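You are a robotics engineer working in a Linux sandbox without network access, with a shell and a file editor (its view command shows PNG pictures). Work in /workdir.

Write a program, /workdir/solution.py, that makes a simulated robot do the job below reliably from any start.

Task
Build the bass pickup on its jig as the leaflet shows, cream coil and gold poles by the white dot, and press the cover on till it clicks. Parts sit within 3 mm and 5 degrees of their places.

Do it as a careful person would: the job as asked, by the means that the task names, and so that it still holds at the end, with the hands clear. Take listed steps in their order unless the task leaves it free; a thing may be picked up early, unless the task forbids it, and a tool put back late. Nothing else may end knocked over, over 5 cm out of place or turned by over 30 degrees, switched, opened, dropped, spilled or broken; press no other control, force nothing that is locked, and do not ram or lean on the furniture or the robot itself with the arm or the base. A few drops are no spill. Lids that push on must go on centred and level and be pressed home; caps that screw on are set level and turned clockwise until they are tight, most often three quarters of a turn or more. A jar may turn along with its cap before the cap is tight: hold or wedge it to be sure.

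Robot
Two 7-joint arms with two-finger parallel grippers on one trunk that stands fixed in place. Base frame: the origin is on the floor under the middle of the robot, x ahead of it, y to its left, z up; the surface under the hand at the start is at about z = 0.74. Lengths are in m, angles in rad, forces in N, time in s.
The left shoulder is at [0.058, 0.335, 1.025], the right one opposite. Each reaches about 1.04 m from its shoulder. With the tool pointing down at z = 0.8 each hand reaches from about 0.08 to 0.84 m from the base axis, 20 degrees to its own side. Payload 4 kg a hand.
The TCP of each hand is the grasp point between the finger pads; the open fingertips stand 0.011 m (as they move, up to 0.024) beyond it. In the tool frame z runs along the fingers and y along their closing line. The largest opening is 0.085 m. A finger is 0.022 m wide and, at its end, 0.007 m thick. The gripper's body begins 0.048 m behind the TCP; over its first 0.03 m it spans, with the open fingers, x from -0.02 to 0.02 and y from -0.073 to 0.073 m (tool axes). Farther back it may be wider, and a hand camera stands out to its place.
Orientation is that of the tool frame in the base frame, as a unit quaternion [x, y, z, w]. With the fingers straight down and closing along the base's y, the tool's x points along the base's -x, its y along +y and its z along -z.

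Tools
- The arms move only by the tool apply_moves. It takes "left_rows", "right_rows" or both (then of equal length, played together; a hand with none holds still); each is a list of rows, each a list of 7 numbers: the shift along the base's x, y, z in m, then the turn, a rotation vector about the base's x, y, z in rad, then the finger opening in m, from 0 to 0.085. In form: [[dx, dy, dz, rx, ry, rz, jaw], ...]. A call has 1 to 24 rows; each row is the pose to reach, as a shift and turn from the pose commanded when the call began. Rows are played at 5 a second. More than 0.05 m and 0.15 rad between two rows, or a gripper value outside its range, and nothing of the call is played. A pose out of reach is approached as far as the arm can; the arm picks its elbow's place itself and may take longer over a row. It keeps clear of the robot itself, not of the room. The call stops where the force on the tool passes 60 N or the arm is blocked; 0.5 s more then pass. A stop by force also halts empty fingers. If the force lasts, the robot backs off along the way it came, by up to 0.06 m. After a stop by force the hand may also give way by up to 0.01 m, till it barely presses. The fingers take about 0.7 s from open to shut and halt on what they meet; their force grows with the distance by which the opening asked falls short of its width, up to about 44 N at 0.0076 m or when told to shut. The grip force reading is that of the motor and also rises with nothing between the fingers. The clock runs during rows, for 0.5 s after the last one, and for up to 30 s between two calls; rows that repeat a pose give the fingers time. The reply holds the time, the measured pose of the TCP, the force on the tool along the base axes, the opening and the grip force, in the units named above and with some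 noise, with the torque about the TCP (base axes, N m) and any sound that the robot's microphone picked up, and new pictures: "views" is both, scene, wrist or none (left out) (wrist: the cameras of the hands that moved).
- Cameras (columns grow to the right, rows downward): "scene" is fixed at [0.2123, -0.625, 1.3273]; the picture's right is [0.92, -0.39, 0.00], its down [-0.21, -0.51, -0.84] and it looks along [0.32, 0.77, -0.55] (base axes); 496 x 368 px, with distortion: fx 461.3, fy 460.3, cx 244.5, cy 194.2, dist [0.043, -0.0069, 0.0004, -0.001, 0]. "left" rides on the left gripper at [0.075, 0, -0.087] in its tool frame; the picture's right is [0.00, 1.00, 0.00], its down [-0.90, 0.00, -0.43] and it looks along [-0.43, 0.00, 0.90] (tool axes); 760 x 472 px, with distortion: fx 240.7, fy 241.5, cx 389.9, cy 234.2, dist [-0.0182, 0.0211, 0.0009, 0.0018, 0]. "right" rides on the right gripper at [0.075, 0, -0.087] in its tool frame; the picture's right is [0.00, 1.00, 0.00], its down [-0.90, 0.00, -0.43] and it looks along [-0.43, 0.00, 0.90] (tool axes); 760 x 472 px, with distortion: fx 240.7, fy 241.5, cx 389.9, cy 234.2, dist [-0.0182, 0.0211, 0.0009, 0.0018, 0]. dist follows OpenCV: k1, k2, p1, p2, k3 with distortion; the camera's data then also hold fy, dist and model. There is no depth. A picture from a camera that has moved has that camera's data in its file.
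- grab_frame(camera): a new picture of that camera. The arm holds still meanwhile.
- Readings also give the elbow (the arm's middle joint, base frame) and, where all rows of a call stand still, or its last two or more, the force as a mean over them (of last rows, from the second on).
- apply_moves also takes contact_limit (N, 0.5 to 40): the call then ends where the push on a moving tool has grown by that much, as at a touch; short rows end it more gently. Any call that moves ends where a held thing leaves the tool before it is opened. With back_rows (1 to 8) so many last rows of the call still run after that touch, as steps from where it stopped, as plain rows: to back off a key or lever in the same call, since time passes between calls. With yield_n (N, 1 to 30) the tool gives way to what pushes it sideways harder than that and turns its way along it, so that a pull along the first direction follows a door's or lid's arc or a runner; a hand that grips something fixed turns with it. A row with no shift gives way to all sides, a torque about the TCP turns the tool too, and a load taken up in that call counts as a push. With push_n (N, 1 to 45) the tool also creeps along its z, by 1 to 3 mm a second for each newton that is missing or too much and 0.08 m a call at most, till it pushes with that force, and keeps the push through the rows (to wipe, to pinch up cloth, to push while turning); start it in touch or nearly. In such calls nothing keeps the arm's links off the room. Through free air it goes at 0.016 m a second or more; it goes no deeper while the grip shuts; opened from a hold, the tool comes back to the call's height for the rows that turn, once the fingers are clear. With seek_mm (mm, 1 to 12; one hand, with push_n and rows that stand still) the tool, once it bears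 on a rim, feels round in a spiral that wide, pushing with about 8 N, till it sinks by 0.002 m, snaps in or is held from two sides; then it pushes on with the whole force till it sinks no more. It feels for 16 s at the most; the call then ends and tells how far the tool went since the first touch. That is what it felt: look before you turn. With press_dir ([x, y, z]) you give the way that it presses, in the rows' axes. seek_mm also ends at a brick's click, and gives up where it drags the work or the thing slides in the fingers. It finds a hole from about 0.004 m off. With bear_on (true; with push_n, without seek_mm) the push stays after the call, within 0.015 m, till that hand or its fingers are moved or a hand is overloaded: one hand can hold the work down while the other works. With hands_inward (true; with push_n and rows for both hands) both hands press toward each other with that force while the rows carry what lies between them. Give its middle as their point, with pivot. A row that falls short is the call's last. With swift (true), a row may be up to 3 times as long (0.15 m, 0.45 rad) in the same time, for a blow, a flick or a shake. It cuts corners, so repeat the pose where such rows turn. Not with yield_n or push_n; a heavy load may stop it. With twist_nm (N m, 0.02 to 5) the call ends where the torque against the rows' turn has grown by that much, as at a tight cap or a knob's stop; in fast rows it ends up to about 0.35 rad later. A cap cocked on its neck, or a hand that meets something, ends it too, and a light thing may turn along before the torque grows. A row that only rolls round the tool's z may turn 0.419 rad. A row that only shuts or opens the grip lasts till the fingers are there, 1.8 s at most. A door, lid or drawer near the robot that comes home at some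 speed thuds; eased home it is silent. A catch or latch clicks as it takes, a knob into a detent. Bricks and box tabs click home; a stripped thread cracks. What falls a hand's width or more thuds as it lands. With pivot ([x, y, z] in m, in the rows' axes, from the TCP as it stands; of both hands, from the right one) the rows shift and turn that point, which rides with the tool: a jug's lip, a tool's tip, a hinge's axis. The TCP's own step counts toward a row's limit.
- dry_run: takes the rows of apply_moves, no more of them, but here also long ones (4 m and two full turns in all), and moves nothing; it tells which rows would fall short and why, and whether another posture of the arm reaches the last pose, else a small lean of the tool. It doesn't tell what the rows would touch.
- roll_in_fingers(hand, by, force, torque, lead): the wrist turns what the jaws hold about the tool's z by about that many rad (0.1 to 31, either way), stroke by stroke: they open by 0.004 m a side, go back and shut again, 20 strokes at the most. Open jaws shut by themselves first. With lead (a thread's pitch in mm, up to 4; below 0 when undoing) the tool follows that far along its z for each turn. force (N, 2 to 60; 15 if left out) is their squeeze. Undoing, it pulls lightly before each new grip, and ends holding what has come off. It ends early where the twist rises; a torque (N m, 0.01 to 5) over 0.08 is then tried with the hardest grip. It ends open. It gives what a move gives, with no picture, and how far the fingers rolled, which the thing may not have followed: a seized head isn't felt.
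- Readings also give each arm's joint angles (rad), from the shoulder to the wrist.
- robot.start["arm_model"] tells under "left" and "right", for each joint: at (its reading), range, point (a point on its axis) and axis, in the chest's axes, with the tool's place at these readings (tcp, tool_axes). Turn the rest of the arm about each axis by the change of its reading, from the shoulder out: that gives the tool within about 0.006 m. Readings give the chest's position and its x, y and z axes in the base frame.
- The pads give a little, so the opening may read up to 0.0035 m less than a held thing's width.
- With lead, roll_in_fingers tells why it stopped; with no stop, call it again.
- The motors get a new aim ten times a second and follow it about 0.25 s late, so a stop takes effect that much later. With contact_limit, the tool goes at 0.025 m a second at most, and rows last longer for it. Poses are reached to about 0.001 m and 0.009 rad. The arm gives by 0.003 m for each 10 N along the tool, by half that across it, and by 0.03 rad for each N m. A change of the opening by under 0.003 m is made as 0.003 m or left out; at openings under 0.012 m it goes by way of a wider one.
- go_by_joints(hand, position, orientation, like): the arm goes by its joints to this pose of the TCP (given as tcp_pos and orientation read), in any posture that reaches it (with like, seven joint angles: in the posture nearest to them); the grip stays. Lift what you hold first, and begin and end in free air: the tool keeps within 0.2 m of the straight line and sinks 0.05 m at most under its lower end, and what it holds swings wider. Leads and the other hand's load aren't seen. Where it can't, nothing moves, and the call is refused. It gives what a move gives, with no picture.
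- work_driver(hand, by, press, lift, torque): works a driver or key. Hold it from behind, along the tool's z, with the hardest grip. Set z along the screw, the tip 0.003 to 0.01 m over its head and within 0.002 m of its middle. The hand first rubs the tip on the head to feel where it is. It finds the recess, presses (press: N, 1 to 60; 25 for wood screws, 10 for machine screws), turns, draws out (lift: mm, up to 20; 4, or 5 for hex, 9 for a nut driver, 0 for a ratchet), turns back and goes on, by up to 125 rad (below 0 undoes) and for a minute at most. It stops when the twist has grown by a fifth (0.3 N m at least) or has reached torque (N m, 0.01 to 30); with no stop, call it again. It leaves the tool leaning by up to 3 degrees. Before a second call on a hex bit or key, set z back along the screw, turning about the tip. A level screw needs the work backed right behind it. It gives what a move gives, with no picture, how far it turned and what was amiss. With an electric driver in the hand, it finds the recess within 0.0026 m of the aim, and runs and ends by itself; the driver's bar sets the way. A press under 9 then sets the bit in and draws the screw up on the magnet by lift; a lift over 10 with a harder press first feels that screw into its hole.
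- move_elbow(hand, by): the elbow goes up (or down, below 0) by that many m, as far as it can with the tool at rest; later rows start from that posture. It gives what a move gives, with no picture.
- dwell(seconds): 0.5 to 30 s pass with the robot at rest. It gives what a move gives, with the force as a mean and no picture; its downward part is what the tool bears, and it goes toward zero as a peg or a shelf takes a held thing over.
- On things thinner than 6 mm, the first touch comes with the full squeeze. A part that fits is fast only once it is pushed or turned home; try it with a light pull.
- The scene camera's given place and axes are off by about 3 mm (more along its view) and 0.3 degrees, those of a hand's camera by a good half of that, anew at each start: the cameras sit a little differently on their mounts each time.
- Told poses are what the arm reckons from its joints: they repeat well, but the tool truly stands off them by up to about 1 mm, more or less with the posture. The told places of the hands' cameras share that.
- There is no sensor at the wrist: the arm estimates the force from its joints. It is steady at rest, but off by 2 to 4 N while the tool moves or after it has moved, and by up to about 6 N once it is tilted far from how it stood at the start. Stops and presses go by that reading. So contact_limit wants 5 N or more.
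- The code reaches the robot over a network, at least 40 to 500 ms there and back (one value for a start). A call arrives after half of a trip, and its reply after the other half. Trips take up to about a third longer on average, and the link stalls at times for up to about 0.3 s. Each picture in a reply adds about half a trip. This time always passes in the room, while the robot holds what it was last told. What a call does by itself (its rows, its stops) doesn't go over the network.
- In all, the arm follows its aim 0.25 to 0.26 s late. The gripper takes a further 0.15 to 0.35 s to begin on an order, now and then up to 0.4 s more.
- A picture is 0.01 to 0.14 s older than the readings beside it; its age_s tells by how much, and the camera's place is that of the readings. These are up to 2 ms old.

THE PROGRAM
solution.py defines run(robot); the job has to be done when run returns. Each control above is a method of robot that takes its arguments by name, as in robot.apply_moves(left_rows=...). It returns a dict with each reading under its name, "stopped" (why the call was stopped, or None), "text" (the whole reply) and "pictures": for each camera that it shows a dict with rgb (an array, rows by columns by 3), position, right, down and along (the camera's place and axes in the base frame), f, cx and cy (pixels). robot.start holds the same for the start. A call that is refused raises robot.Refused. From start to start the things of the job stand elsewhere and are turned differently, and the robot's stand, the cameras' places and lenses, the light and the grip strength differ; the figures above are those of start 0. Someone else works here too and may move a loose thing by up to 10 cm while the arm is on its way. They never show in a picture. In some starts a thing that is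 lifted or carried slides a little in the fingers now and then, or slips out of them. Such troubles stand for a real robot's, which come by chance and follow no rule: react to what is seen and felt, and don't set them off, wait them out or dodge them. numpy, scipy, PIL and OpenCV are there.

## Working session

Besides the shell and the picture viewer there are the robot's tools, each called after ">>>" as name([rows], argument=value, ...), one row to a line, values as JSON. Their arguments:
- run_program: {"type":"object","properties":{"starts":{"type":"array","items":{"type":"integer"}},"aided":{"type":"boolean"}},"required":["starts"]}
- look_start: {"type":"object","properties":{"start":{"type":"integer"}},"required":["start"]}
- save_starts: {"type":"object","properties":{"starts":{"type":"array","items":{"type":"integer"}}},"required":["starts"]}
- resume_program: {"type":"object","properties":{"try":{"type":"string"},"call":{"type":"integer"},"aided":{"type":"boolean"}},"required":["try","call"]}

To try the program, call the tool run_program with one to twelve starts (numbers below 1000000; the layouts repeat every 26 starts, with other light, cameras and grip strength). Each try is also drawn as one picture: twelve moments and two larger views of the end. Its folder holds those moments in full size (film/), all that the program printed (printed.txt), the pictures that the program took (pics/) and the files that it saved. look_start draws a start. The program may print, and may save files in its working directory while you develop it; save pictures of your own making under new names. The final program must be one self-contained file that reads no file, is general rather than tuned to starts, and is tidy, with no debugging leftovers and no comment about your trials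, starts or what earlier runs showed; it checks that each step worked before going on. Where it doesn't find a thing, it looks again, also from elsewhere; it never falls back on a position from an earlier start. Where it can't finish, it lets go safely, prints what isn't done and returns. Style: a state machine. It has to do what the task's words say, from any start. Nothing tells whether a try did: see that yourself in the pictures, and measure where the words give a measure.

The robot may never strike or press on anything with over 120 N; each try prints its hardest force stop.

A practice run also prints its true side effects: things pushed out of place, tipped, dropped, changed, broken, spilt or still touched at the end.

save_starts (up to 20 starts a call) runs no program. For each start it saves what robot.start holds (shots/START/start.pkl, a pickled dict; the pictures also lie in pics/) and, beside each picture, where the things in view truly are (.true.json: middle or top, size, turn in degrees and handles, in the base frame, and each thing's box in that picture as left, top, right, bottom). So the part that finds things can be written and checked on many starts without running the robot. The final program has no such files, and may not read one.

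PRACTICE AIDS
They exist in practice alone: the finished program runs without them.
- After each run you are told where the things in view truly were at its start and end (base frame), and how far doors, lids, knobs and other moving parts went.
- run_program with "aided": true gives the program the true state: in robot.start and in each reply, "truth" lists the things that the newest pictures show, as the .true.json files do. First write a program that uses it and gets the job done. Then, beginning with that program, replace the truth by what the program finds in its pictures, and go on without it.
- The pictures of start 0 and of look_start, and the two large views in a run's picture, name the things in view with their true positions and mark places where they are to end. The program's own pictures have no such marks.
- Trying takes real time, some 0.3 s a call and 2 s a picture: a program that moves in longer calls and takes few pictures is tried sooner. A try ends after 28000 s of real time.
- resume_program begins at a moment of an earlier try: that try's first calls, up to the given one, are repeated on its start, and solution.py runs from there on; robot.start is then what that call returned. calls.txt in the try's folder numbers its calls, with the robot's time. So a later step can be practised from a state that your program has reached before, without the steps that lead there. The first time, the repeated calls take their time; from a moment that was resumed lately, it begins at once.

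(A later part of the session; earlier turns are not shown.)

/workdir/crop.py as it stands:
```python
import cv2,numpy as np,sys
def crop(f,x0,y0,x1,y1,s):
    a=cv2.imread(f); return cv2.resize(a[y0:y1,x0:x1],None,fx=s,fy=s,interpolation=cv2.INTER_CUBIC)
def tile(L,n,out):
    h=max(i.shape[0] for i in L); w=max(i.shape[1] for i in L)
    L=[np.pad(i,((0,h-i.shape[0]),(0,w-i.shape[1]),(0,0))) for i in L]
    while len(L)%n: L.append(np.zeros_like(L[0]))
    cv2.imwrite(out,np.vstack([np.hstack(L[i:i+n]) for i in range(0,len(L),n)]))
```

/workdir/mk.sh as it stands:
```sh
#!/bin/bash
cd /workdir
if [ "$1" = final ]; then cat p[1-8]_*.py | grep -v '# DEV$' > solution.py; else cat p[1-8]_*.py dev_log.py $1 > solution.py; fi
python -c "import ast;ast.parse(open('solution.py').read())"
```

```bash
cd /workdir; cat p6_plan.py
```

```text
# --------------------------------------------------------------------------------------
# Grasps
# --------------------------------------------------------------------------------------

@dataclass
class Grip:
    """How a part is held: its width there, the heights above its foot of the fingertips and of
    the gripped sides, how far along it the fingers may be for fitting it, and how much narrower
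    the jaws are told to go."""
    width: float
    tips: float
    top: float
    slide: float
    squeeze: float

    @property
    def sag(self):
        """How far the part can slip down in the fingers before it falls."""
        return self.top - self.tips


GRIPS = {PLATE: Grip(*millimetres(45, 2.8, 7.5, 8, 7)), BAR: Grip(*millimetres(12, 1.3, 6, 3, 5)),
         CREAM: Grip(*millimetres(22, 4, 13, 12, 5)), BLACK: Grip(*millimetres(22, 7, 13, 12, 5)),
         GOLD: Grip(*millimetres(9.5, 9, 22, 0, 7)), SILVER: Grip(*millimetres(9.5, 9, 22, 0, 7)),
         COVER: Grip(*millimetres(50, 8, 21, 8, 5)), ON_EDGE[BAR]: Grip(*millimetres(6, 2, 12, 3, 5)),
         **{ON_EDGE[coil]: Grip(*millimetres(13, 14, 22, 12, 5)) for coil in (CREAM, BLACK)}}
PAD_HALF = 11 * MM
PITCHES = np.array((0, -8, 8, -16, 16, -26, 26)) * DEG
ROLLS = np.array((0, -3, 3, -6, 6)) * DEG
TIPPED = 43 * DEG       # a block let go at this slant falls from its edge onto its face


@dataclass
class Grasp:
    """A way to take a thing, and where to set it down if it cannot go straight to the jig.

    With a width of 0, the shut fingers press on the thing and slide it to that spot."""
    hand: Hand
    thing: Thing
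    tool: np.ndarray
    width: float
    opening: float
    fits: bool
    cost: float
    spot: np.ndarray = None


def drawn_back(tool, height):
    """The pose to which the open fingers slide up off what lies between them."""
    across = tool[:3, 1]
    up = (0, 0, 1) - across * across[2]
    return shifted(tool, up * height / up[2])


def in_jaws(thing, tool):
    """The thing in the tool frame once the jaws have centred and squared it."""
    place = inverse(tool) @ thing.place
    if isinstance(thing.shape, Pole):
        place = place @ flat(0, 0, 0, np.arctan2(-place[1, 0], place[1, 1]))
    held = squared(Thing(thing.shape, place), 1)
    return Thing(thing.shape, shifted(held.place, held.middle * (0, -1, 0)))


def skin(low, high, spacing):
    """Points all over a box."""
    axes = [np.linspace(a, b, int(np.ceil((b - a) / spacing)) + 1) for a, b in zip(low, high)]
    points = np.array(list(product(*axes)))
    return points[((points == low) | (points == high)).any(1)]


@cache
def hand_points(opening, width):
    """Points all over the hand, in the tool frame, as it shuts from an opening to a width."""
    fingers = []
    for jaw in (opening, (opening + width) / 2, width):
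        gap, tip = jaw / 2 / MM, tip_length(jaw) / MM
        fingers += [skin((-11, gap, tip - 38), (11, gap + 7, tip), 4),
                    skin((-9, gap + 7, tip - 38), (9, gap + 14, tip - 11), 6),
                    skin((-20, gap, -50), (20, gap + 35, tip - 38), 12)]
    fingers = np.vstack(fingers)
    body = [skin((-22, -75, -80), (22, 75, -46), 12), skin((0, -48, -160), (102, 48, -63), 16),
            skin((-72, -45, -160), (0, 45, -88), 16), skin((-60, -60, -380), (60, 60, -140), 40)]
    return np.vstack([fingers, fingers * (1, -1, 1)] + body) * MM


def lifted_clear(tool, width, floor):
    """The pose raised so that the fingertips stay above the surface."""
    half = width / 2 + 7 * MM
    tips = carry(tool, box((-PAD_HALF, -half, 0), (PAD_HALF, half, tip_length(width))))
    return raised(tool, max(0, floor + 1.2 * MM - tips[:, 2].min()))


def grasp_pose(frame, width, tips, slide=0.0, pitch=0.0, roll=0.0):
    """The tool over a frame, its jaws across the frame's x and its fingertips at this height."""
    return (frame @ pose((slide, 0, tips), (roll, pitch, 0)) @ POINTING_DOWN
            @ pose((0, 0, -tip_length(width))))


def block_grasps(thing):
    """Tool poses on a block, each with the width, the cost and whether it can be fitted so."""
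    grip, size = GRIPS[thing.shape], thing.shape.size
    level = tilt_of(thing.place) < 2 * DEG and thing.shape not in LAID_FLAT
    surface, far = thing.corners()[:, 2].min(), min(size[0], 80 * MM) / 2 - 8 * MM
    ways = [(0, grip.width, (0, grip.slide, 0.7 * far, far), 6 * (thing.shape is ON_EDGE[BAR]))]
    ways += [(np.pi / 2, size[0], millimetres(0, 4, 8), 1.5)] * (thing.shape in BARS)
    for (yaw, width, slides, extra), end in product(ways, (0, np.pi)):
        frame, tip = thing.place @ flat(0, 0, 0, yaw + end), tip_length(width)
        pad_ends = box((-PAD_HALF, -width / 2, tip), (PAD_HALF, width / 2, tip))
        upright = np.clip(-np.arcsin(frame[2, 1]), -30 * DEG, 30 * DEG)
        rolls = ROLLS if abs(upright) < 12 * DEG else np.linspace(0, upright, 5)
        for slide, pitch, roll, tips in product(np.unique(np.outer((-1, 1), slides)), PITCHES, rolls,
                                                (grip.tips, grip.top - 2.5 * MM)):
            tool = lifted_clear(grasp_pose(frame, width, tips, slide, pitch, roll), width, surface)
            if carry(inverse(frame) @ tool, pad_ends)[:, 2].reshape(2, -1).min(0).max() < grip.top - 2 * MM:
                cost = extra + abs(slide) * 100 + abs(pitch) * 6 + min(abs(roll) * 40, 5) + 5 * (tips != grip.tips)
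                yield (tool, width, cost,
                       level and abs(slide) <= grip.slide and not (pitch or roll or yaw) and tips == grip.tips)


def standing_grasps(thing):
    grip, upright = GRIPS[thing.shape], tilt_of(thing.place) < 2 * DEG
    for yaw, pitch, slide in product(np.arange(24) * 15 * DEG, PITCHES, millimetres(0, -6, 6, -9, 9)):
        yield (grasp_pose(thing.place @ flat(0, 0, 0, yaw), grip.width, grip.tips, slide, pitch), grip.width,
               abs(pitch) * 6 + abs(slide) * 300, upright and not pitch and abs(slide) < 7 * MM)


def lying_grasps(thing):
    """Steeply pitched grasps, from which a pole can be stood up, and plain ones to shift it."""
    width, axis = 2 * POLE_RADIUS, thing.place[:3, 2]
    foot = thing.middle[2] - POLE_RADIUS
    for end in (0, np.pi):
        frame = flat(*thing.middle[:2], foot, np.arctan2(axis[1], axis[0]) + end)
        for tips in millimetres(1.2, 3.6):
            for slide in millimetres(0, -8, 8, -15, 15):
                yield grasp_pose(frame, width, tips, slide), width, 10 + abs(slide) * 100 + tips * 1000, False
            for slide in millimetres(0, -5, 5, -8.5, 8.5):
                yield (grasp_pose(frame @ flat(0, 0, 0, np.pi / 2), POLE_LENGTH, tips, slide), POLE_LENGTH,
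                       11 + abs(slide) * 100 + tips * 1000, False)
        for pitch in (-35 * DEG, 55 * DEG):
            corner = min(2 * PAD_HALF * np.cos(pitch) + 2 * MM, 19 * MM)
            slide = -np.sign(pitch) * (POLE_LENGTH / 2 - corner + PAD_HALF * np.cos(pitch))
            yield lifted_clear(grasp_pose(frame, width, 0, slide, pitch), width, foot), width, 0, False


class Surroundings:
    """What a hand has to keep clear of while it handles one thing."""
    GAPS, COSTS = millimetres(7, 4, 2, 1), (0, 1, 4, 10)

    def __init__(self, bench, thing=None):
        self.bench, self.heights = bench, bench.heights(without=thing)
        self.grown = [cv2.dilate(self.heights, disc(gap, bench.fine.cell)) for gap in self.GAPS]

    def cost(self, points):
        """The less room the points have, the higher; infinite if they would touch."""
        cells = self.bench.fine.cells(points)[None]
        above = points[:, 2] - self.bench.floor - 0.4 * MM
        return next((cost for cost, heights in zip(self.COSTS, self.grown)
                     if (sample(heights, cells, cv2.INTER_NEAREST)[0] < above).all()), np.inf)


def seat_pose(hand, held, seat):
    """The tool pose that puts a held part on its seat, the way round that suits the arm."""
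    return min((seat @ turn @ inverse(held.place) for turn in (np.eye(4), HALF_TURN)),
               key=lambda tool: abs(hand.angles(tool)[2] - 140 * DEG))


def grasps_of(around, hands, thing, seat=None):
    """All feasible grasps of a thing, the cheapest first; with no seat, it is only to be moved."""
    if isinstance(thing.shape, Pole):
        poses = lying_grasps(thing) if thing.on_its_side else standing_grasps(thing)
    else:
        poses = block_grasps(thing)
    grasps, detour = [], 9
    plain = Thing(thing.shape, inverse(grasp_pose(np.eye(4), 0, 25 * MM)))
    onward = {hand: detour if seat is None else hand.strain(seat_pose(hand, plain, seat)) for hand in hands}
    for (tool, width, cost, fits), hand in product(poses, hands):
        fits = fits and onward[hand] < detour
        cost += hand.strain(tool) + (onward[hand] if fits else detour)
        for margin, extra in ((14 * MM, 0), (7 * MM, 1.5)):
            if cost < np.inf:
                total = cost + extra + around.cost(carry(tool, hand_points(width + margin, width)))
                if total < np.inf:
                    grasps.append(Grasp(hand, thing, tool, width, width + margin, fits, total))
    return sorted(grasps, key=lambda grasp: grasp.cost)


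def drags_of(around, hands, thing):
    """All feasible ways to slide a flat block to where the fingers get round it, the cheapest first."""
    if isinstance(thing.shape, Pole) or thing.shape in LAID_FLAT or tilt_of(thing.place) > 5 * DEG:
        return []
    bench, grip, drags = around.bench, GRIPS[thing.shape], []
    rim, rise = carry(thing.place, thing.shape.rim[:, :3]), thing.place[2, 3] - bench.floor
    room = inland((around.heights < rise + 3 * MM) & (bench.table > 0), bench.fine.cell)
    next_grips = [(extra, carry(grasp_pose(thing.place, grip.width, tips), hand_points(grip.width + margin, grip.width)))
                  for extra, tips, margin in ((0, grip.tips, 14 * MM), (5, grip.top - 2.5 * MM, 7 * MM))]
    for heading, length in product(np.arange(12) * 30 * DEG, millimetres(8, 12, 18, 28, 40)):
        shift = length * np.array([np.cos(heading), np.sin(heading), 0])
        way = np.linspace(0, 1, 6)[:, None, None] * shift
        gaps = sample(room, bench.fine.cells(rim + way))
        bearing = sample(around.heights, bench.fine.cells(thing.middle + way * (1 + 2 * MM / length)))
        if bearing.min() < rise - 4 * MM or (gaps[1:] == 0).sum(1).max() > (gaps[0] == 0).sum():
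            continue
        cost = (min(extra + around.cost(points + shift) for extra, points in next_grips)
                + 100 * (length - gaps[-1].mean() + gaps[0].mean()))
        for hand, yaw, slide in product(hands, np.arange(4) * np.pi / 2, millimetres(0, -7, 7)):
            tool = grasp_pose(thing.place @ flat(0, 0, 0, yaw), 0, thing.shape.face, slide)
            total = cost + abs(slide) * 100 + hand.strain(tool) + max(
                around.cost(carry(end, hand_points(0, 0))) for end in (tool, shifted(tool, shift)))
            if total < np.inf:
                drags.append(Grasp(hand, thing, tool, 0, 0, False, total, shifted(tool, shift)))
    return sorted(drags, key=lambda drag: drag.cost)


def rest_pose(held, on_its_side):
    """How a held thing is to be let go at the origin so that it comes to rest the right way up."""
    if held.shape in LAID_FLAT:
        tipped = pose(turn=(TIPPED, 0, 0))
        return raised(tipped, -Thing(held.shape, tipped).corners()[:, 2].min())
    if not (on_its_side and isinstance(held.shape, Pole)):
        return np.eye(4)
    if abs(held.place[2, 2]) < 0.3:
        return lying_pose(0, 0, 0, 0) @ flat(0, 0, 0, -np.arctan2(held.place[2, 1], held.place[2, 0]))
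    return np.eye(4) if held.place[2, 2] < 0 else pose((0, 0, POLE_LENGTH), (np.pi, 0, 0))


def free_spot(around, hands, grasp, held):
    """A tool pose that sets a thing down on a clear part of the table, in easy reach."""
    bench, plan, thing = around.bench, around.bench.fine, grasp.thing
    room = inland((around.heights == 0) & (bench.table > 0), plan.cell) - thing.shape.size[0] / 2
    handy = bench.jig.middle[:2] * (1, 0.5) - (0.14, 0)
    rating = np.interp(room, (0, 0.015, 0.045), (1000, 3, 0)) + 15 * np.linalg.norm(plan.xy - handy, axis=2)
    for point in [thing.middle] + bench.doubted:
        rating += 10 * (np.linalg.norm(plan.xy - point[:2], axis=2) < 0.04)

    def trouble(hand, tool, width):
        return hand.strain(tool) + around.cost(carry(tool, hand_points(width + 14 * MM, width)))

    best, found = np.inf, None
    for cell, yaw in product(plan.peaks(-rating.astype(np.float32), 20 * MM, -30, 8), np.arange(24) * 15 * DEG):
        laid = Thing(thing.shape, flat(*plan.xy[cell], bench.floor, yaw) @ rest_pose(held, thing.on_its_side))
        tool = laid.place @ inverse(held.place)
        for width in (grasp.width, grasp.width + 14 * MM):
            tool = lifted_clear(tool, width, bench.floor)
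        cost = rating[cell] + trouble(grasp.hand, tool, grasp.width)
        if cost < best and laid.on_its_side:
            cost += min(trouble(hand, next_tool, width) + extra
                        for (next_tool, width, extra, _), hand in product(lying_grasps(laid), hands))
        if cost < best:
            best, found = cost, tool
    return found
```

```bash
cd /workdir; sed -n 1,290p p7_job.py
```

```text
# --------------------------------------------------------------------------------------
# The job
# --------------------------------------------------------------------------------------

@dataclass(eq=False)
class Step:
    """A step of the leaflet. The heights are those of the part's foot above its seat."""
    shape: Shape
    seat: np.ndarray        # on the jig's top, with the white dot toward +y
    base: Shape             # the part that locates it
    entry: float            # where it first meets its guides
    guided: float           # below this, the guides hold it
    release: float          # where it is let go
    play: float             # how far off it may be and still find its guides
    proud: float            # how high its highest corner may seem to be once it is let go


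STEPS = ([Step(PLATE, millimetres(0, 0, 0), JIG, *millimetres(8, 3, -1, 1.3, 3.5)),
          Step(BAR, millimetres(0, 0, 1.5), PLATE, *millimetres(2.8, 1.4, -0.5, 1.0, 1.2)),
          Step(CREAM, millimetres(0, 11.3, 7.5), PLATE, *millimetres(10, 6, -0.5, 1.0, 1.8)),
          Step(BLACK, millimetres(0, -11.3, 7.5), PLATE, *millimetres(13, 7.8, 6, 0.8, 1.8))]
         + [Step(metal, np.array([x, side * ROW_OFFSET, 1.5 * MM]), coil, *millimetres(19, 15, 11.5, 1.1, 2.8))
            for metal, coil, side in ((GOLD, CREAM, 1), (SILVER, BLACK, -1)) for x in HOLE_ROW]
         + [Step(COVER, millimetres(0, 0, 1.5), PLATE, *millimetres(22, 9, 1, 0.8, 5))])
NUDGES = [(0, 0), (0, 0), (0, 1), (0, -1), (1, 0), (-1, 0), (1.2, 1.2), (-1.2, -1.2), (1.2, -1.2), (-1.2, 1.2)]
COVER_HOME = 1.2 * MM   # the most by which a cover that is home stands above the plate
TRAVEL_HEIGHT = 0.115
SETBACKS_ALLOWED, TIME_ALLOWED = 14, 2400
EASY_GRASP, EASY_DRAG = 17, 6        # costs


class GiveUp(Exception):
    """The job cannot be carried on."""


class Builder:
    """The state machine: each state is a method that returns the next state.

    prepare > calibrate > take_stock > choose > inspect > pick > align > insert > check > choose ...
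    A part that cannot go straight to its seat goes pick > set_down > choose. One that is missing
    or has fallen leads through recover or survey to take_stock. The last check leads to press.
    """

    def __init__(self, robot):
        self.robot = robot
        self.hands = [Hand(robot, name) for name in ("left", "right")]
        self.bench = Bench()
        self.views, self.scans = [], 0
        self.grasp = self.held = self.goal = None
        self.setbacks = [0] * (len(STEPS) + 1)
        self.refits, self.barred = [], []
        self.tapped = self.clicked = False

    def run(self):
        state = self.prepare
        try:
            while state:
                if max(hand.reply["time"] for hand in self.hands) > TIME_ALLOWED:
                    raise GiveUp("it takes too long")
                state = state()
        except (GiveUp, self.robot.Refused) as reason:
            self.give_up(reason)

    # ---- helpers -------------------------------------------------------------------

    @property
    def step(self):
        return STEPS[min(len(self.bench.built), len(STEPS) - 1)]

    @property
    def hand(self):
        return self.grasp.hand

    def setback(self, what):
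        print(f"{self.step.shape.name}: {what}")
        self.setbacks[len(self.bench.built)] += 1
        if max(self.setbacks) > SETBACKS_ALLOWED:
            raise GiveUp(what)

    def seat(self):
        """Where the present part's foot has to go, following the part that locates it."""
        step, top = self.step, self.bench.jig.place @ pose((0, 0, JIG.size[2]))
        seat = top @ pose(step.seat)
        for earlier, thing in zip(STEPS, self.bench.built):
            if thing.shape is step.base:
                seat = thing.place @ pose(step.seat - earlier.seat)
        return flat(*seat[:2, 3], top[2, 3] + step.seat[2], yaw_of(seat))

    def track(self, views, hidden=()):
        """Measures afresh the built parts that guide others, as they have play on their pins.

        Gives what carries a pose of the bench to where these views show it, by the jig's marks."""
        jig, built = self.bench.jig, self.bench.built
        shown = refine(views, JIG_MARKS, jig.place, freedom(1, 1, 0.3, yaw=0.3), hidden, (3, 2, 1.25))
        shown = shown @ inverse(jig.place)
        for thing in built:
            if any(thing.shape is step.base for step in STEPS):
                face = (-np.inf, -np.inf, thing.place[2, 3] + thing.shape.face)
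                above = [np.maximum(other.corners(MM), face) for other in built
                         if other is not thing and other.corners()[:, 2].max() > face[2] + MM]
                thing.place = inverse(shown) @ refine(views, thing.shape, shown @ thing.place,
                                                      freedom(0.4, 0.4, yaw=0.3), [*hidden, *above], (2, 1.5, 1.25))
        return shown

    def way(self, hand, goal):
        """The corners of the empty hand's way to a goal."""
        up, over, _ = hand.route(goal, self.bench.floor + TRAVEL_HEIGHT)
        clear = min(up[2, 3] - hand.aim[2, 3], HOVER * (hand.aim[2, 3] < self.bench.floor + 0.06))
        return [raised(hand.aim, clear), hand.pulled_in(up), hand.pulled_in(over), goal]

    def park_pose(self, hand):
        return tool_pose((0.36, hand.side * 0.45, self.bench.floor + 0.22), hand.side * 70 * DEG)

    def park(self, hand):
        goal = self.park_pose(hand)
        if not close(hand.aim, goal, 0.02, 0.2) and not hand.move(*self.way(hand, goal)):
            self.rise(hand, self.bench.floor + 0.15)
            hand.untangle(goal)

    def unwind(self, hand):
        if hand.tangled:
            self.rise(hand, self.bench.floor + 0.135)
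            hand.untangle(self.park_pose(hand))

    def make_room(self, hand):
        for other in self.hands:
            if other is not hand:
                self.park(other)

    def rise(self, hand, height):
        for _ in range(2):
            if hand.aim[2, 3] < height - MM:
                hand.move(raised(hand.aim, height - hand.aim[2, 3]))

    def scan(self, variant=0):
        """Pictures of the whole table; each variant takes them from other places."""
        views, height = [], self.bench.floor + 0.135
        for hand in self.hands:
            self.rise(hand, height)
            self.unwind(hand)
            hand.jaw = OPEN
        dx, dy, yaw = ((0, 0, 15), (-0.06, 0.07, 30), (-0.03, -0.07, 25))[variant % 3]
        columns = [(0.42 + dx, 0), (0.56 + dx, 0), (0.72 + dx, 0.2)]
        for ys, order in (((0.3, -0.1), columns), ((0.1, -0.3), columns[::-1])):
            for x, lean in order:
                views += look_together(self.hands, [
                    hand.pulled_in(tool_pose((x, y + dy, height), hand.side * yaw * DEG, (lean, 0)))
                    for hand, y in zip(self.hands, ys)])
        return views

    def look_over(self, hand, point, count):
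        """Close pictures of a place from several sides."""
        over = tool_pose((*point[:2], self.bench.floor + 0.095), hand.side * np.pi / 2)
        self.rise(hand, over[2, 3])
        return [hand.look(hand.pulled_in(over @ pose(offset)), jaw=OPEN)
                for offset in millimetres((-35, -55, 0), (-75, 55, 0), (-95, -35, 0), (-15, 35, 0))[:count]]

    def carry_to(self, goal, look=False):
        """Takes the held thing to a pose by the lowest way that stays clear if it slips down."""
        hand, around, size = self.hand, Surroundings(self.bench), self.held.shape.size
        points = np.vstack([hand_points(self.grasp.width, self.grasp.width),
                            carry(self.held.place, skin(size * (-0.5, -0.5, 0), size * (0.5, 0.5, 1), 6 * MM))])
        for height in self.bench.floor + np.arange(0.055, 0.2, 0.004):
            corners = hand.route(goal, height)
            way = [carry(raised(tool, -GRIPS[self.held.shape].sag - 3 * MM), points)
                   for tool in [corners[0]] + hand.path(corners[1:2], 0.01, corners[0])]
            if all(around.cost(body) == 0 and body[:, 2].min() > self.bench.floor + POLE_LENGTH for body in way):
                break
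        return hand.move(*corners, step=0.03, look=look)

    def let_go(self, margin):
        self.hand.move(jaw=max(self.hand.width, self.grasp.width) + margin)
        self.held = None

    # ---- states --------------------------------------------------------------------

    def prepare(self):
        """Looks for the jig."""
        self.views = self.scan(self.setbacks[0])
        self.bench.jig = find_jig(self.views, self.bench.coarse, self.bench.floor)
        if self.bench.jig is None:
            self.setback("the jig is not in sight")
            return self.prepare
        return self.calibrate

    def calibrate(self):
        """Each hand feels the jig's height and sets its camera by the jig's screws and dot."""
        bench, jigs = self.bench, []
        top = bench.jig.place @ pose((0, 0, JIG.size[2]))
        for hand in self.hands:
            self.make_room(hand)
            above = hand.pulled_in(tool_pose(top[:3, 3] + (0, 0, 0.05), hand.side * np.pi / 2))
            hand.move(*self.way(hand, above), jaw=0.02)
            touched = hand.lower(raised(above, -0.038), slow=0.022, limit=6) > 2 * MM
            jig = Thing(JIG, raised(bench.jig.place, hand.tool[2, 3] - tip_length(hand.width) - top[2, 3]))
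            self.rise(hand, top[2, 3] + 0.055)
            views = best_views([view for view in self.views if view.hand is hand], jig.place, 3)
            for yaw, back, height in ((15, 0, 0.055), (90, 0, 0.055), (180, 0, 0.055), (90, 0.07, 0.11)):
                over = tool_pose(top[:3, 3] + (-back, 0, height), hand.side * yaw * DEG)
                views.append(hand.look(hand.pulled_in(over @ pose((-0.055, 0, 0))), jaw=OPEN))
            if calibrate(hand, views, jig) < 0.7 or not touched:
                self.setback("the jig is not where it seemed to be")
                return self.prepare
            jigs.append(jig.place)
        middle = np.mean([place[:3, 3] for place in jigs], 0)
        bench.floor = middle[2]
        bench.jig.place = flat(*middle, yaw_of(jigs[0] + jigs[1]))
        for hand, place in zip(self.hands, jigs):
            hand.correct(middle - place[:3, 3])
            print(hand.name, "bias", np.round(hand.bias / MM, 1), bench.floor)  # DEV
        for view in self.views:
            view.tool = shifted(view.tool, view.hand.bias)
        return self.take_stock

    def survey(self):
        """Looks over the whole table again; if the last look found nothing, from other places
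        and into the corners round the jig."""
        self.views = self.views[-16:]
        if self.scans:
            hand = self.hands[self.scans % 2]
            self.make_room(hand)
            self.views += self.look_over(hand, self.bench.jig.middle, 4)
        self.views += self.scan(self.scans)
        return self.take_stock

    def take_stock(self):
        self.bench.take_stock(self.views, [step.shape for step in STEPS[len(self.bench.built):]])
        self.scans += 1
        return self.choose

    def is_barred(self, grasp):
        """Whether this grasp has failed before, or two others that differ only in their turn."""
        wrist = grasp.hand.wrist
        alike = [other.tool for other in self.barred if other.hand is grasp.hand and other.width == grasp.width
                 and np.linalg.norm(wrist(other.tool) - wrist(grasp.tool)) < 15 * MM]
        return len(alike) > 1 or any(close(tool, grasp.tool, 15 * MM, 0.5) for tool in alike)

    def plan(self, things, ways, limit=np.inf):
        """The best of the ways(surroundings, hands, thing) to get at any of these things."""
        options = []
        for thing in things:
            around = Surroundings(self.bench, thing)
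            grasps = [grasp for grasp in ways(around, self.hands, thing)
                      if grasp.cost < limit and not self.is_barred(grasp)]
            options += [(grasp, around) for grasp in grasps[:12]]
        for grasp, around in sorted(options, key=lambda option: option[0].cost):
            if not grasp.fits and grasp.spot is None:
                grasp.spot = free_spot(around, self.hands, grasp, in_jaws(grasp.thing, grasp.tool))
            if grasp.fits or grasp.spot is not None:
                return grasp
        return None

    def choose(self):
        """Picks the next thing to take: the step's part, or else whatever is in its way."""
        bench = self.bench
        needed = bench.strays() or bench.parts(self.step.shape)
        free = [thing for thing in needed if not bench.riders(thing)]
        direct = grasps_of if bench.strays() else partial(grasps_of, seat=self.seat())
        choices = [(free, direct, EASY_GRASP), (free, drags_of, EASY_DRAG), (free, direct)]
        choices += [([other], grasps_of) for thing in needed
                    for other in bench.riders(thing) + bench.neighbours(thing, 0.05)]
        grasp = next(filter(None, (self.plan(*choice) for choice in choices + [(needed, drags_of)])), None)
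        if grasp is None:
            if self.scans:
                self.setback("cannot be got at" if needed else "not in sight")
            return self.survey
        self.grasp, self.views, self.scans = grasp, [], 0
        return self.inspect

    def inspect(self):
        """Hovers over the thing, sees whether it is still there and measures its place."""
        grasp, hand, thing = self.grasp, self.hand, self.grasp.thing
        self.make_room(hand)
        self.unwind(hand)
        way = self.way(hand, drawn_back(grasp.tool, HOVER))
        end = seat_pose(hand, in_jaws(thing, grasp.tool), self.seat()) if grasp.fits else grasp.spot
        if not (hand.reaches(way + [grasp.tool, way[-1], raised(end, HOVER), end])
                and hand.move(*way, jaw=grasp.opening, look=True)):
            self.setback("out of reach that way")
            self.barred.append(grasp)
            return self.choose
        views = [hand.view()]
        place = comb(views, thing.shape, thing.place, thing.sliding(3, 0), thing.sliding(0.5, 0))
        place = refine(views, thing.shape, place, thing.sliding(2, 3))
        is_pole = isinstance(thing.shape, Pole)
        merit = pole_merit(views, Thing(thing.shape, place)) if is_pole else support(views, thing.shape, place)
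        print("inspect", np.round((place - thing.place)[:3, 3] / MM, 1), round(merit, 2))  # DEV
        if merit > (0.3 if is_pole else 0.5):
```

```bash
cd /workdir; sed -n 290,540p p7_job.py; cat dev_log.py inj_fly.py lg3.sh
```

```text
        if merit > (0.3 if is_pole else 0.5):
            grasp.tool, thing.place = place @ inverse(thing.place) @ grasp.tool, place
            print("goldness", round(goldness(views, place), 2)) if isinstance(thing.shape, Pole) else 0  # DEV
            if is_pole and pole_of(views, place).shape is not thing.shape:
                self.setback("is of the other metal")
                thing.shape = pole_of(views, place).shape
                return self.choose
        elif not any(np.linalg.norm(point - thing.middle) < 4 * MM for point in self.bench.doubted):
            self.setback("not where it was")
            self.bench.doubted.append(thing.middle)
            return self.survey
        return self.pick if grasp.width else self.drag

    def drag(self):
        """Presses the shut fingers on a block that they cannot get round, and slides it clear."""
        grasp, hand, thing = self.grasp, self.hand, self.grasp.thing
        self.setback("has to be slid into the open")
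        self.barred.append(grasp)
        hand.lower(raised(grasp.tool, -2 * MM), slow=0.01)
        start = hand.tool
        hand.move(shifted(hand.aim, (grasp.spot - grasp.tool)[:3, 3] * (1, 1, 0)), step=4 * MM, push_n=8)
        hand.aim = hand.tool
        thing.place = shifted(thing.place, (hand.tool - start)[:3, 3] * (1, 1, 0))
        self.rise(hand, hand.aim[2, 3] + HOVER)
        return self.choose

    def pick(self):
        """Goes down, shuts the jaws and feels whether the thing is between them."""
        grasp, hand, thing = self.grasp, self.hand, self.grasp.thing
        hand.move(drawn_back(grasp.tool, HOVER - 0.01))
        short = hand.lower(grasp.tool, slow=4 * MM)
        if short < 2.5 * MM:
            hand.move(raised(hand.aim, 0.7 * MM * bool(hand.reply["stopped"])),
                      jaw=grasp.width - GRIPS[thing.shape].squeeze)
            print("pick short", round(short / MM, 1), "width", hand.width)  # DEV
            if hand.holding and abs(hand.width - grasp.width) < 3.5 * MM:
                self.held = in_jaws(thing, hand.tool)
                self.bench.loose.remove(thing)
                return self.align if grasp.fits else self.set_down
            if thing.shape in BARS and grasp.width < BAR.size[0]:
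                hand.move(jaw=0)
                if hand.holding:
                    return self.rethink_bar
            hand.move(jaw=grasp.opening)
        self.setback("the fingers did not get it")
        self.barred.append(grasp)
        self.bench.doubted.append(thing.middle)
        return self.recover

    def rethink_bar(self):
        """The jaws tell whether the bar lies flat or stands on its edge."""
        hand, bar = self.hand, self.grasp.thing
        self.setback("lies otherwise than it seemed")
        middle = carry(hand.tool, in_jaws(bar, hand.tool).middle)
        bottom = max(bar.corners()[:, 2].min(), self.bench.floor)
        bar.shape = min(BARS, key=lambda shape: abs(shape.size[1] - hand.width))
        bar.place = flat(*middle[:2], bottom, yaw_of(bar.place))
        hand.move(jaw=self.grasp.opening + 6 * MM)
        self.rise(hand, hand.aim[2, 3] + HOVER)
        return self.choose

    def set_down(self):
        """Puts the held thing on a clear part of the table, to be taken afresh."""
        grasp, hand, held = self.grasp, self.hand, self.held
        sink = 3 * MM
        if held.shape in LAID_FLAT:
            self.setback("has to be tipped onto its face")
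            sink = 0
        for _ in range(2):
            if grasp.spot is None:
                grasp.spot = free_spot(Surroundings(self.bench), self.hands, grasp, held)
            if grasp.spot is None:
                break
            spot, grasp.spot = grasp.spot, None
            arrived = self.carry_to(raised(spot, 0.022))
            short = hand.lower(raised(spot, -sink), slow=0.012) - sink if arrived and hand.holding else np.inf
            print("set down short", round(short / MM, 1))  # DEV
            if not hand.holding:
                self.setback("slipped out of the fingers")
                return self.recover
            if short < (GRIPS[held.shape].sag + MM if hand.reply["stopped"] else 2.5 * MM):
                laid = Thing(held.shape, hand.tool @ held.place)
                if laid.on_its_side:
                    laid.place = raised(laid.place, -short)
                else:
                    laid.place = flat(*laid.middle[:2], self.bench.floor, yaw_of(laid.place))
                self.bench.loose += [laid] * (held.shape not in LAID_FLAT)
                return self.withdraw
            self.bench.doubted.append(carry(spot, held.middle))
        return self.put_back

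    def put_back(self):
        """Returns a thing for which no other place can be reached, to be taken in another way."""
        grasp, hand = self.grasp, self.hand
        self.setback("cannot be set down from this grasp")
        self.barred.append(grasp)
        goal = raised(grasp.tool, 0.022)
        if not self.carry_to(goal) and hand.holding:
            self.rise(hand, self.bench.floor + 0.135)
            if not (hand.untangle(self.park_pose(hand)) and self.carry_to(goal)) and hand.holding:
                raise GiveUp("there is no room to set it down")
        if hand.holding:
            hand.lower(grasp.tool, slow=0.012)
            self.let_go(7 * MM)
            hand.move(drawn_back(hand.aim, HOVER), step=0.015)
        return self.recover

    def withdraw(self):
        """Lets go. Once the jig is cleared of what fell on it, its last part is checked again."""
        bench = self.bench
        self.let_go(14 * MM)
        self.hand.move(drawn_back(self.hand.aim, HOVER), step=0.015)
        if bench.built and bench.is_on_jig(self.grasp.thing) and not bench.strays():
            bench.built.pop()
            return self.check
        return self.choose

    def align(self):
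        """Carries the part over its seat and measures there how it sits in the fingers."""
        hand, step, held = self.hand, self.step, self.held
        hover = step.entry + GRIPS[held.shape].sag + 2 * MM
        arrived = self.carry_to(raised(seat_pose(hand, held, self.seat()), hover), look=True)
        if not hand.holding:
            self.setback("slipped out of the fingers")
            return self.recover
        view = hand.view()
        seen = view.tool @ held.place if isinstance(held.shape, Pole) else held_pose(view, held)
        if seen is None or not arrived:
            self.setback("has shifted in the fingers" if arrived else "cannot be brought to its seat so")
            return self.set_down
        held.place = inverse(view.tool) @ seen
        shown = self.track([view], [Thing(held.shape, seen).corners(2 * MM)])
        self.goal = seat_pose(hand, held, shown @ self.seat())
        return self.insert

    def insert(self):
        """Lowers the part by feel; where it lands on a rim, lifts it and tries a little aside."""
        hand, step = self.hand, self.step
        rim = step.entry
        for nudge in NUDGES:
            goal = shifted(self.goal, carry(pose(turn=turn_of(self.seat())), (*nudge, 0)) * step.play)
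            hand.move(raised(goal, hand.aim[2, 3] - goal[2, 3]))
            height = hand.lower(raised(goal, step.release), slow=rim + 3 * MM - step.release) + step.release
            print("insert", nudge, round(height / MM, 1), np.round((hand.tool - goal)[:2, 3] / MM, 1))  # DEV
            if not hand.holding:
                self.setback("slipped out of the fingers")
                return self.recover
            if height < step.guided + min(rim - step.entry, 3 * MM):
                self.let_go(7 * MM)
                self.tapped = False
                return self.check
            if hand.overreached:
                break
            rim = max(rim, height)
            self.rise(hand, goal[2, 3] + rim + 3 * MM)
        self.setback("does not go in")
        return self.set_down

    def recover(self):
        """After a miss or a fall: opens the hand and looks at the place from close by."""
        hand, self.held = self.hand, None
        place = hand.tool[:3, 3]
        if self.bench.jig.distance(place) < 0.01:
            self.tapped = False
            return self.check
        self.views = self.look_over(hand, place, 3)
        return self.survey

    def check(self):
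        """Sees whether the part sits on its seat."""
        step = self.step
        self.views = self.look_over(self.hand, self.bench.jig.middle, 2)
        shown = self.track(self.views, [Thing(step.shape, self.seat()).corners(MM)])
        seat = self.seat()
        offset = seated_offset(self.views, step.shape, shown @ seat)
        if offset is None:
            self.setback("is not on its seat")
            self.views = self.look_over(self.hand, self.bench.jig.middle, 4)
            return self.survey
        if max(0, offset[2, 3]) + abs(offset[2, :2]) @ step.shape.size[:2] / 2 > step.proud:
            self.setback("stands proud")
            if not self.tapped:
                return self.tap
            self.bench.loose.append(Thing(step.shape, seat @ offset))
            self.refits.append(step)
            if self.refits.count(step) % 2 == 0 and step.shape in (BAR, CREAM, BLACK):
                self.bench.loose.append(self.bench.built.pop())
            return self.choose
        self.bench.built.append(Thing(step.shape, seat @ flat(*offset[:2, 3], 0, yaw_of(offset))))
        self.barred, self.bench.doubted = [], []
        return self.press if step.shape is COVER else self.choose

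    def fingertips_on(self, opening, along=0.0):
        """Brings the fingertips down on the top of the present part until they touch it."""
        hand, shape = self.hand, self.step.shape
        tool = grasp_pose(np.eye(4), opening, shape.face, along)
        goal = seat_pose(hand, Thing(shape, inverse(tool)), self.seat())
        hand.move(*hand.route(raised(goal, self.step.entry + 4 * MM), goal[2, 3] + 0.03), jaw=opening)
        return hand.lower(raised(goal, -MM), slow=0.03, limit=10) - MM

    def tap(self):
        """Pushes a part that has caught on its way down."""
        self.fingertips_on(0.036 if self.step.shape is COVER else 0.0)
        self.tapped = True
        return self.check

    def press(self):
        """Presses on both long rims of the cover, harder each time, until it clicks."""
        hand = self.hand
        for along in millimetres(0, 25, -25, 0):
            self.fingertips_on(0.036, along)
            for force in (15, 25, 35, 45):
                hand.move(*[hand.aim] * 4, push_n=force)
                hand.aim = hand.tool
                print("press", force, hand.tool[2, 3], hand.heard)  # DEV
                if any(word in sound for sound in hand.heard for word in ("snap", "click")):
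                    self.clicked = True
                    break
            self.rise(hand, hand.aim[2, 3] + 0.01)
            views = self.look_over(hand, self.bench.jig.middle, 2)
            offset = seated_offset(views, COVER, self.track(views, [self.bench.built[-1].corners(MM)]) @ self.seat())
            if self.clicked and offset is not None and offset[2, 3] < COVER_HOME and tilt_of(offset) < 1.5 * DEG:
                return self.finish
        raise GiveUp("the cover does not click home")

    def finish(self):
        for hand in self.hands:
            self.park(hand)
        print("The pickup is built and its cover has clicked home.")
        return None

    def give_up(self, reason):
        """Lets go of whatever is held, where it rests on something, and tells what is left."""
        try:
            if self.held and self.hand.holding:
                self.hand.lower(raised(self.hand.aim, self.bench.floor - self.hand.aim[2, 3]), slow=0.06)
                self.let_go(10 * MM)
            for hand in self.hands:
                self.park(hand)
        except self.robot.Refused as refusal:
            print("The hands could not be withdrawn:", refusal)
        left = [step.shape.name for step in STEPS[len(self.bench.built):]]
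        print(f"Stopped ({reason}). Not done:", ", ".join(left + ["pressing the cover home"]))


def run(robot):
    Builder(robot).run()


import pickle as _pk
_LOG = []
TAG = ['']
_vinit = View.__init__
def _logged(self, picture, hand):
    _vinit(self, picture, hand)
    self.index = len(_LOG)
    _LOG.append(dict(tag=TAG[0], hand=hand.name, tool=hand.tool, width=hand.width, mount=hand.mount.copy(),
                     position=list(picture['position']), time=hand.reply.get('time'), truth=hand.reply.get('truth'), **_STATE))
    _pk.dump(_LOG, open('views.pkl', 'wb'))
View.__init__ = _logged
_STATE = {}
TIME_ALLOWED = 1500
_B = []
def _wrap(name):
    f = getattr(Builder, name)
    def g(self):
        _B[:] = [self]
        TAG[0] = name
        b = self.bench
        dump = lambda t: t and (t.shape.name, t.place.copy())
        _STATE.update(step=len(b.built), jig=dump(b.jig), built=[dump(t) for t in b.built], loose=[dump(t) for t in b.loose],
                      held=dump(self.held), thing=self.grasp and dump(self.grasp.thing), floor=b.floor)
        r = f(self)
        if name == 'take_stock':
            print('  stock', ' '.join(t.shape.name[:3] + str(np.round(t.middle * 1e3).astype(int).tolist()).replace(' ', '') + (f'/{tilt_of(t.place)/DEG:.0f}' if tilt_of(t.place) > .02 else '') for t in b.loose))
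        if name == 'choose' and self.grasp and r == self.inspect:
            k = self.grasp; y, l, tw = k.hand.angles(k.tool)
            print(f'== [{len(b.built)}] v{len(_LOG)} t={max(h.reply["time"] for h in self.hands)}', k.thing.shape.name, np.round(k.thing.middle * 1e3), k.hand.name, f'twist {tw/DEG:.0f} lean', np.round(l / DEG), f'open {k.opening*1e3:.0f} fits {k.fits} cost {k.cost:.1f}', '' if k.spot is None else np.round(k.spot[:3, 3] * 1e3))
        return r
    g.__name__ = name
    setattr(Builder, name, g)
for _n in 'prepare calibrate survey take_stock choose inspect pick set_down align insert check press recover tap drag withdraw'.split():
    _wrap(_n)
_follow = Hand.follow
_MOVES = []
def _f(self, reply, poses, free=True):
    before = self.aim
    ok = _follow(self, reply, poses, free)
    _MOVES.append(dict(tag=TAG[0], hand=self.name, ok=ok, stopped=reply['stopped'], before=before, goal=poses[-1], aim=self.aim, tool=self.tool, force=self.force, time=reply['time'], step=_STATE.get('step'), width=self.width, joints=reply[self.name + '_joint angles']))
    _pk.dump(_MOVES, open('moves.pkl', 'wb'))
    odd = [l for l in reply['text'].split('\n') if not l.startswith(('time', 'left_', 'right_', 'chest', 'truth')) and 'allow a turn' not in l]
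    odd = [o for o in odd if 'changed by as much as was asked' not in o]
    if odd or (not ok and not reply['stopped']): print('   !', TAG[0], self.name, ok, [o[:200] for o in odd])
    return ok
Hand.follow = _f

_print = print
_lines = []
def print(*a, end='\n'):
    _lines.append(' '.join(map(str, a)) + end); open('log.txt', 'w').write(''.join(_lines))
np.set_printoptions(suppress=True, linewidth=200)

def run(robot):
    Builder(robot).run()
    import resource
    _print(_lines[-1].strip()[:90], '| MB', resource.getrusage(0).ru_maxrss // 1024, '| setbacks:', sum(l.split(':')[0] in [s.shape.name for s in STEPS] for l in _lines))

_carry = Builder.carry_to
_rng = []; _done = []
_STEPS = [0,1,2,3,5,9,11,12]
TIME_ALLOWED = 1900
def _c(self, goal, look=False):
    k = len(self.bench.built)
    if not _rng: _rng.append(np.random.default_rng(int(abs(self.bench.jig.middle[1]) * 1e7 + self.hands[0].reply['time'] * 100) % 100000))
    if _done.count(k) >= _STEPS.count(k):
        return _carry(self, goal, look)
    _done.append(k); r = _rng[0]; hand = self.hand; got = []
    hand.move = lambda *g, **o: got.extend(g)
    _carry(self, goal); del hand.move
    poses = hand.path(got, 0.03)[:24]
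    i = int(r.integers(max(0, len(poses) // 3 - 1), max(1, len(poses) - 2)))
    poses = poses[:i + 3]; out = hand.rows(poses); R = out[hand.name + '_rows']
    print('inject drop row', i, np.round(poses[-1][:3, 3] / MM))
    for row in R[i:]: row[6] = min(OPEN, hand.width + 0.010)
    hand.follow(self.robot.apply_moves(**out), poses)
    hand.move(hand.aim, hand.aim, look=look)
    return False
Builder.carry_to = _c
cut -c1-${W:-170} runs/$1/log.txt | grep -v '^fallen\|^inspect\|^goldn\|^pick short\|^free\|^insert (0, 0)\|^set down short\|slipped out\|bias' | sed 's/  stock.*cov[^ ]*/  stock/; s/ [gs][oi]l\[[0-9,-]*,751\]//g; s/\[-\?0\. \+-\?0\.\]//' | uniq
```

```bash
cd /workdir; for r in 1070 1075 1080; do echo ==== $r; bash lg3.sh 034_start$r | tail -32; done; cat t33.py
```

```text
==== 1070
bright 1.05 seated [-0.1 -0.1  0.2] [-0. -0. -0.] 0.88
== [12] v224 t=938.8 cover [ 762. -186.  750.] right twist 148 lean  open 64 fits True cost 3.6 
inject drop row 6 [655. -46. 831.]
seated [-0.1  0.2 -0.5] [ 0.4 -0.6  0.4] 0.0
cover: is not on its seat
  stock pol[623,-180,747]
cover: not in sight
  stock pol[623,-180,747]
cover: not in sight
  stock pol[623,-180,747]
cover: not in sight
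  stock pol[623,-180,747]
cover: not in sight
  stock pol[623,-180,747]
cover: not in sight
  stock pol[623,-180,747]
cover: not in sight
  stock pol[623,-180,747]
cover: not in sight
  stock pol[623,-180,747]
cover: not in sight
  stock pol[623,-180,747]
cover: not in sight
  stock pol[623,-180,747]
cover: not in sight
  stock pol[623,-180,747]
cover: not in sight
  stock pol[623,-180,747]
cover: not in sight
  stock pol[623,-180,747]
cover: not in sight
Stopped (not in sight). Not done: cover, pressing the cover home
==== 1075
bright 1.13 seated [ 0.2 -0.6  0.4] [ 0.  0. -0.] 0.87
== [12] v195 t=995.8 cover [ 763. -209.  750.] right twist 184 lean  open 64 fits True cost 3.0 
inject drop row 12 [638. -23. 830.]
seated [-0.3  0.4 -0.6] [-0.  -0.5  0.1] 0.0
cover: is not on its seat
  stock pol[623,-180,747]
cover: not in sight
  stock pol[623,-179,747]
cover: not in sight
  stock pol[622,-179,747]
cover: not in sight
  stock pol[622,-179,747]
cover: not in sight
  stock pol[622,-178,747]
cover: not in sight
  stock pol[622,-179,747]
cover: not in sight
  stock pol[622,-179,747]
cover: not in sight
  stock
cover: cannot be got at
  stock pol[622,-179,747]
cover: not in sight
  stock pol[623,-179,747]
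cover: not in sight
  stock pol[623,-178,747]
cover: not in sight
  stock pol[623,-178,747]
cover: not in sight
  stock pol[622,-179,747]
cover: not in sight
Stopped (not in sight). Not done: cover, pressing the cover home
==== 1080
bright 0.99 seated [-0.1 -0.4  0.8] [ 0. -0.  0.] 0.89
== [11] v177 t=807.3 silver pole [ 519. -118.  751.] right twist 205 lean  open 24 fits True cost 0.6 
inject drop row 12 [594. -42. 835.]
bright 0.23 seated [ 0.1 -0.  -0.6] [-0.  0.  0.] 0.0
silver pole: is not on its seat
  stock
silver pole: not in sight
  stock sil[596,-18,768]/90
silver pole: cannot be got at
  stock sil[594,-18,767]/90
silver pole: cannot be got at
  stock sil[594,-18,767]/90
silver pole: cannot be got at
  stock sil[594,-18,766]/90
silver pole: cannot be got at
  stock sil[594,-18,767]/90
silver pole: cannot be got at
  stock sil[793,-424,745]/90
silver pole: cannot be got at
  stock sil[594,-18,767]/90
silver pole: cannot be got at
  stock sil[594,-18,767]/90
silver pole: cannot be got at
  stock
silver pole: not in sight
  stock sil[594,-18,767]/90
silver pole: cannot be got at
  stock sil[594,-18,767]/90
silver pole: cannot be got at
  stock sil[595,-17,766]/90
silver pole: cannot be got at
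Stopped (cannot be got at). Not done: silver pole, cover, pressing the cover home
# crop round a base-frame point in the best views: RUN a b x y z
import sys
args=sys.argv[1:]; sys.argv=sys.argv[:1]
exec(open('dv.py').read().split("if __name__")[0])
V=load(args[0])[int(args[1]):int(args[2])]
p=millimetres(*map(float,args[3:6]))
B=best_views(V,pose(p),10); ims=[]
for v in B:
    u=v.project(p).astype(int); x0,y0=np.clip(u[0]-40,0,680),np.clip(u[1]-40,0,392)
    ims.append(show(v,box=(x0,y0,x0+80,y0+80),s=3))
print(len(B),[np.round((v.camera[:3,3]-p)*1e3).tolist() for v in B])
tile(ims,5,'/workdir/v/'+(args[6] if len(args)>6 else 'a')+'.png')
```

```bash
cd /workdir; cat dv.py | head -60; python t33.py 034_start1080 195 260 594 -18 767 a; python t33.py 034_start1075 205 260 743 -54 765 b; ls runs/034_start1070 runs/034_start1070/film | head -40
```

```text
import sys,time
exec(''.join(open(f).read() for f in sorted(__import__('glob').glob('/workdir/p[1-8]_*.py'))))
S=sys.modules[__name__]
from dev_load import *
from crop import tile
SH={s.name:s for s in (JIG,HOLDER,PLATE,BAR,CREAM,BLACK,COVER,GOLD,SILVER,*LAID_FLAT)}
def load(d):
    H,V=load_run(S,glob.glob(f'/workdir/runs/{d}*')[0])
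    for v in V:
        h=FakeHand(v.hand.name); h.mount=v.meta['mount']; h.told_mount=v.hand.told_mount; v.hand=h
    return V
def show(v,items=(),box=(240,130,540,400),s=2):
    x0,y0,x1,y1=box
    im=cv2.resize(np.clip(v.rgb[y0:y1,x0:x1,::-1]*1.2,0,255).astype(np.uint8),None,fx=s,fy=s,interpolation=cv2.INTER_CUBIC)
    for k,(sh,pl) in enumerate(items):
        _,px,_=edges_in(v,sh,pl,v.clear)
        for u in px: cv2.circle(im,tuple(np.round(((u-(x0,y0)+.5)*s-.5)*8).astype(int)),6,((0,255,0),(255,0,255),(255,255,0))[k%3],-1,cv2.LINE_AA,3)
    cv2.putText(im,f'{v.tag} {v.meta["step"]} {v.hand.name[0]}',(4,16),0,.55,(255,255,255),1)
    return im
if __name__=='__main__':
    V=load(sys.argv[1]); idx=eval('np.r_['+sys.argv[2]+']'); s=float(sys.argv[3]) if len(sys.argv)>3 else 1.5
    bx=eval(sys.argv[4]) if len(sys.argv)>4 else (240,130,540,400)
    tile([show(V[i],s=s,box=bx) for i in idx],min(len(idx),int(1800/((bx[2]-bx[0])*s))),'/workdir/v/a.png')
10 [[28.0, 12.0, 152.0], [28.0, 12.0, 153.0], [29.0, -29.0, 156.0], [29.0, -28.0, 157.0], [-61.0, -7.0, 153.0], [-62.0, -8.0, 153.0], [-14.0, 24.0, 178.0], [-14.0, 25.0, 178.0], [-61.0, -49.0, 157.0], [-62.0, -49.0, 157.0]]
10 [[-52.0, 1.0, 152.0], [-51.0, 38.0, 158.0], [-51.0, 39.0, 158.0], [-110.0, -28.0, 182.0], [-111.0, -29.0, 182.0], [-140.0, -20.0, 152.0], [-141.0, 19.0, 158.0], [-141.0, 19.0, 158.0], [-136.0, 52.0, 177.0], [-137.0, -85.0, 183.0]]
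runs/034_start1070:
calls.txt
film
film.png
log.txt
moves.pkl
pics
printed.txt
solution.py
views.pkl

runs/034_start1070/film:
00_0s.png
01_38s.png
02_88s.png
03_142s.png
04_223s.png
05_314s.png
06_510s.png
07_711s.png
08_925s.png
09_1095s.png
10_1315s.png
11_1534s.png
```

View /workdir/v/a.png

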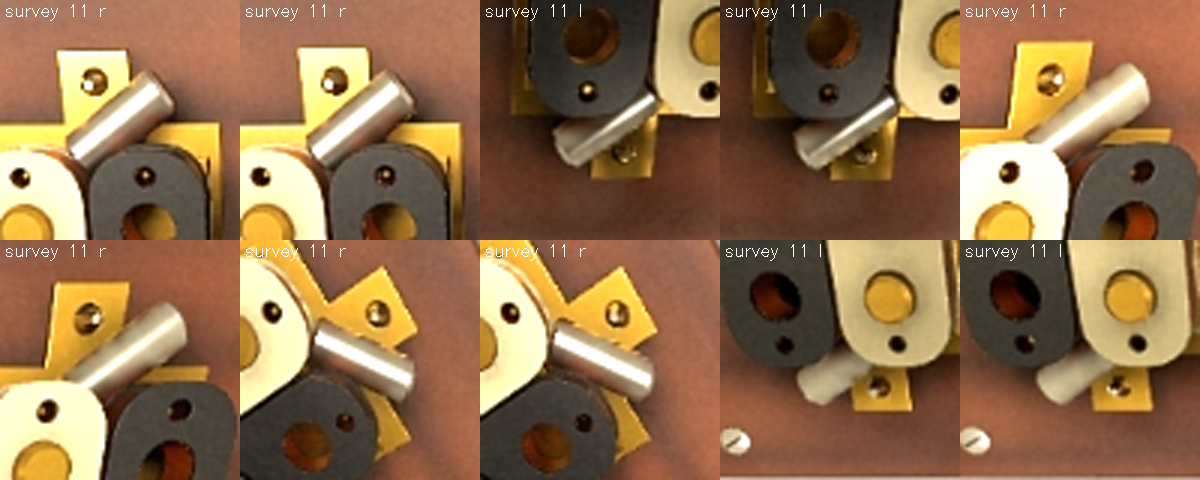

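View /workdir/v/b.png

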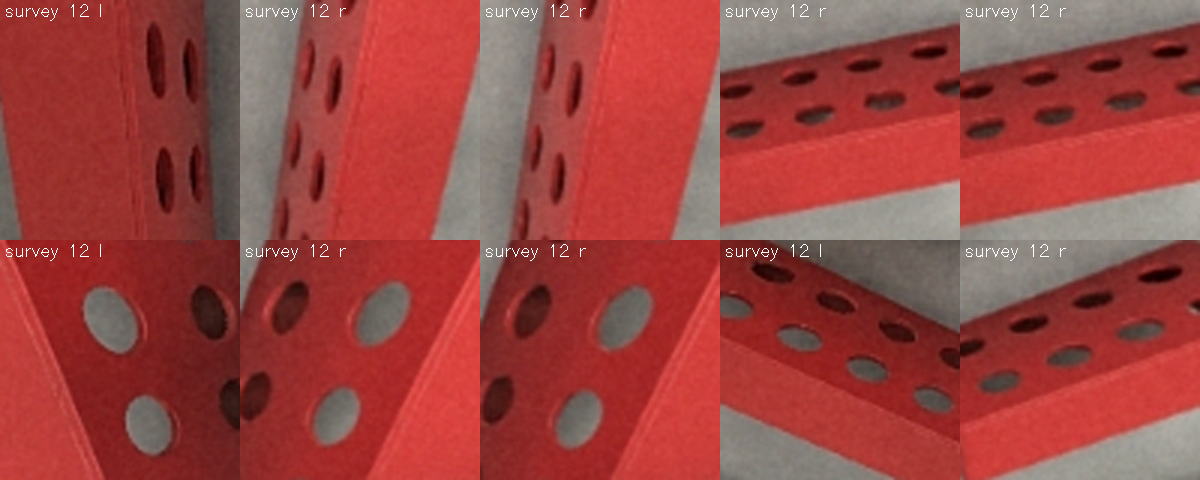

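View /workdir/runs/034_start1070/film/11_1534s.png

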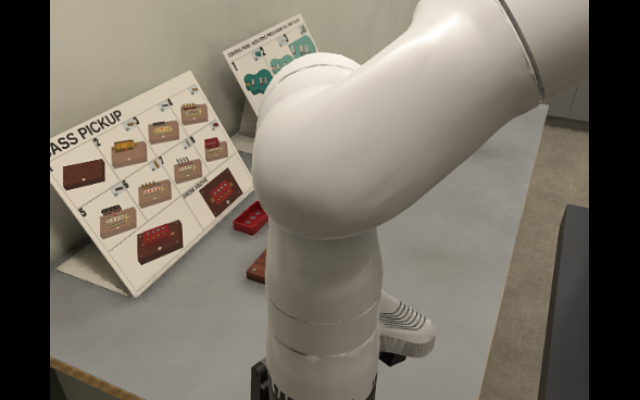

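```bash
cd /workdir; mkdir -p bak/034; cp p?_*.py bak/034/; ./mk.sh final; grep -n "DEV\|pickle\|open(" solution.py; wc -l solution.py
```

```text
1980 solution.py
```

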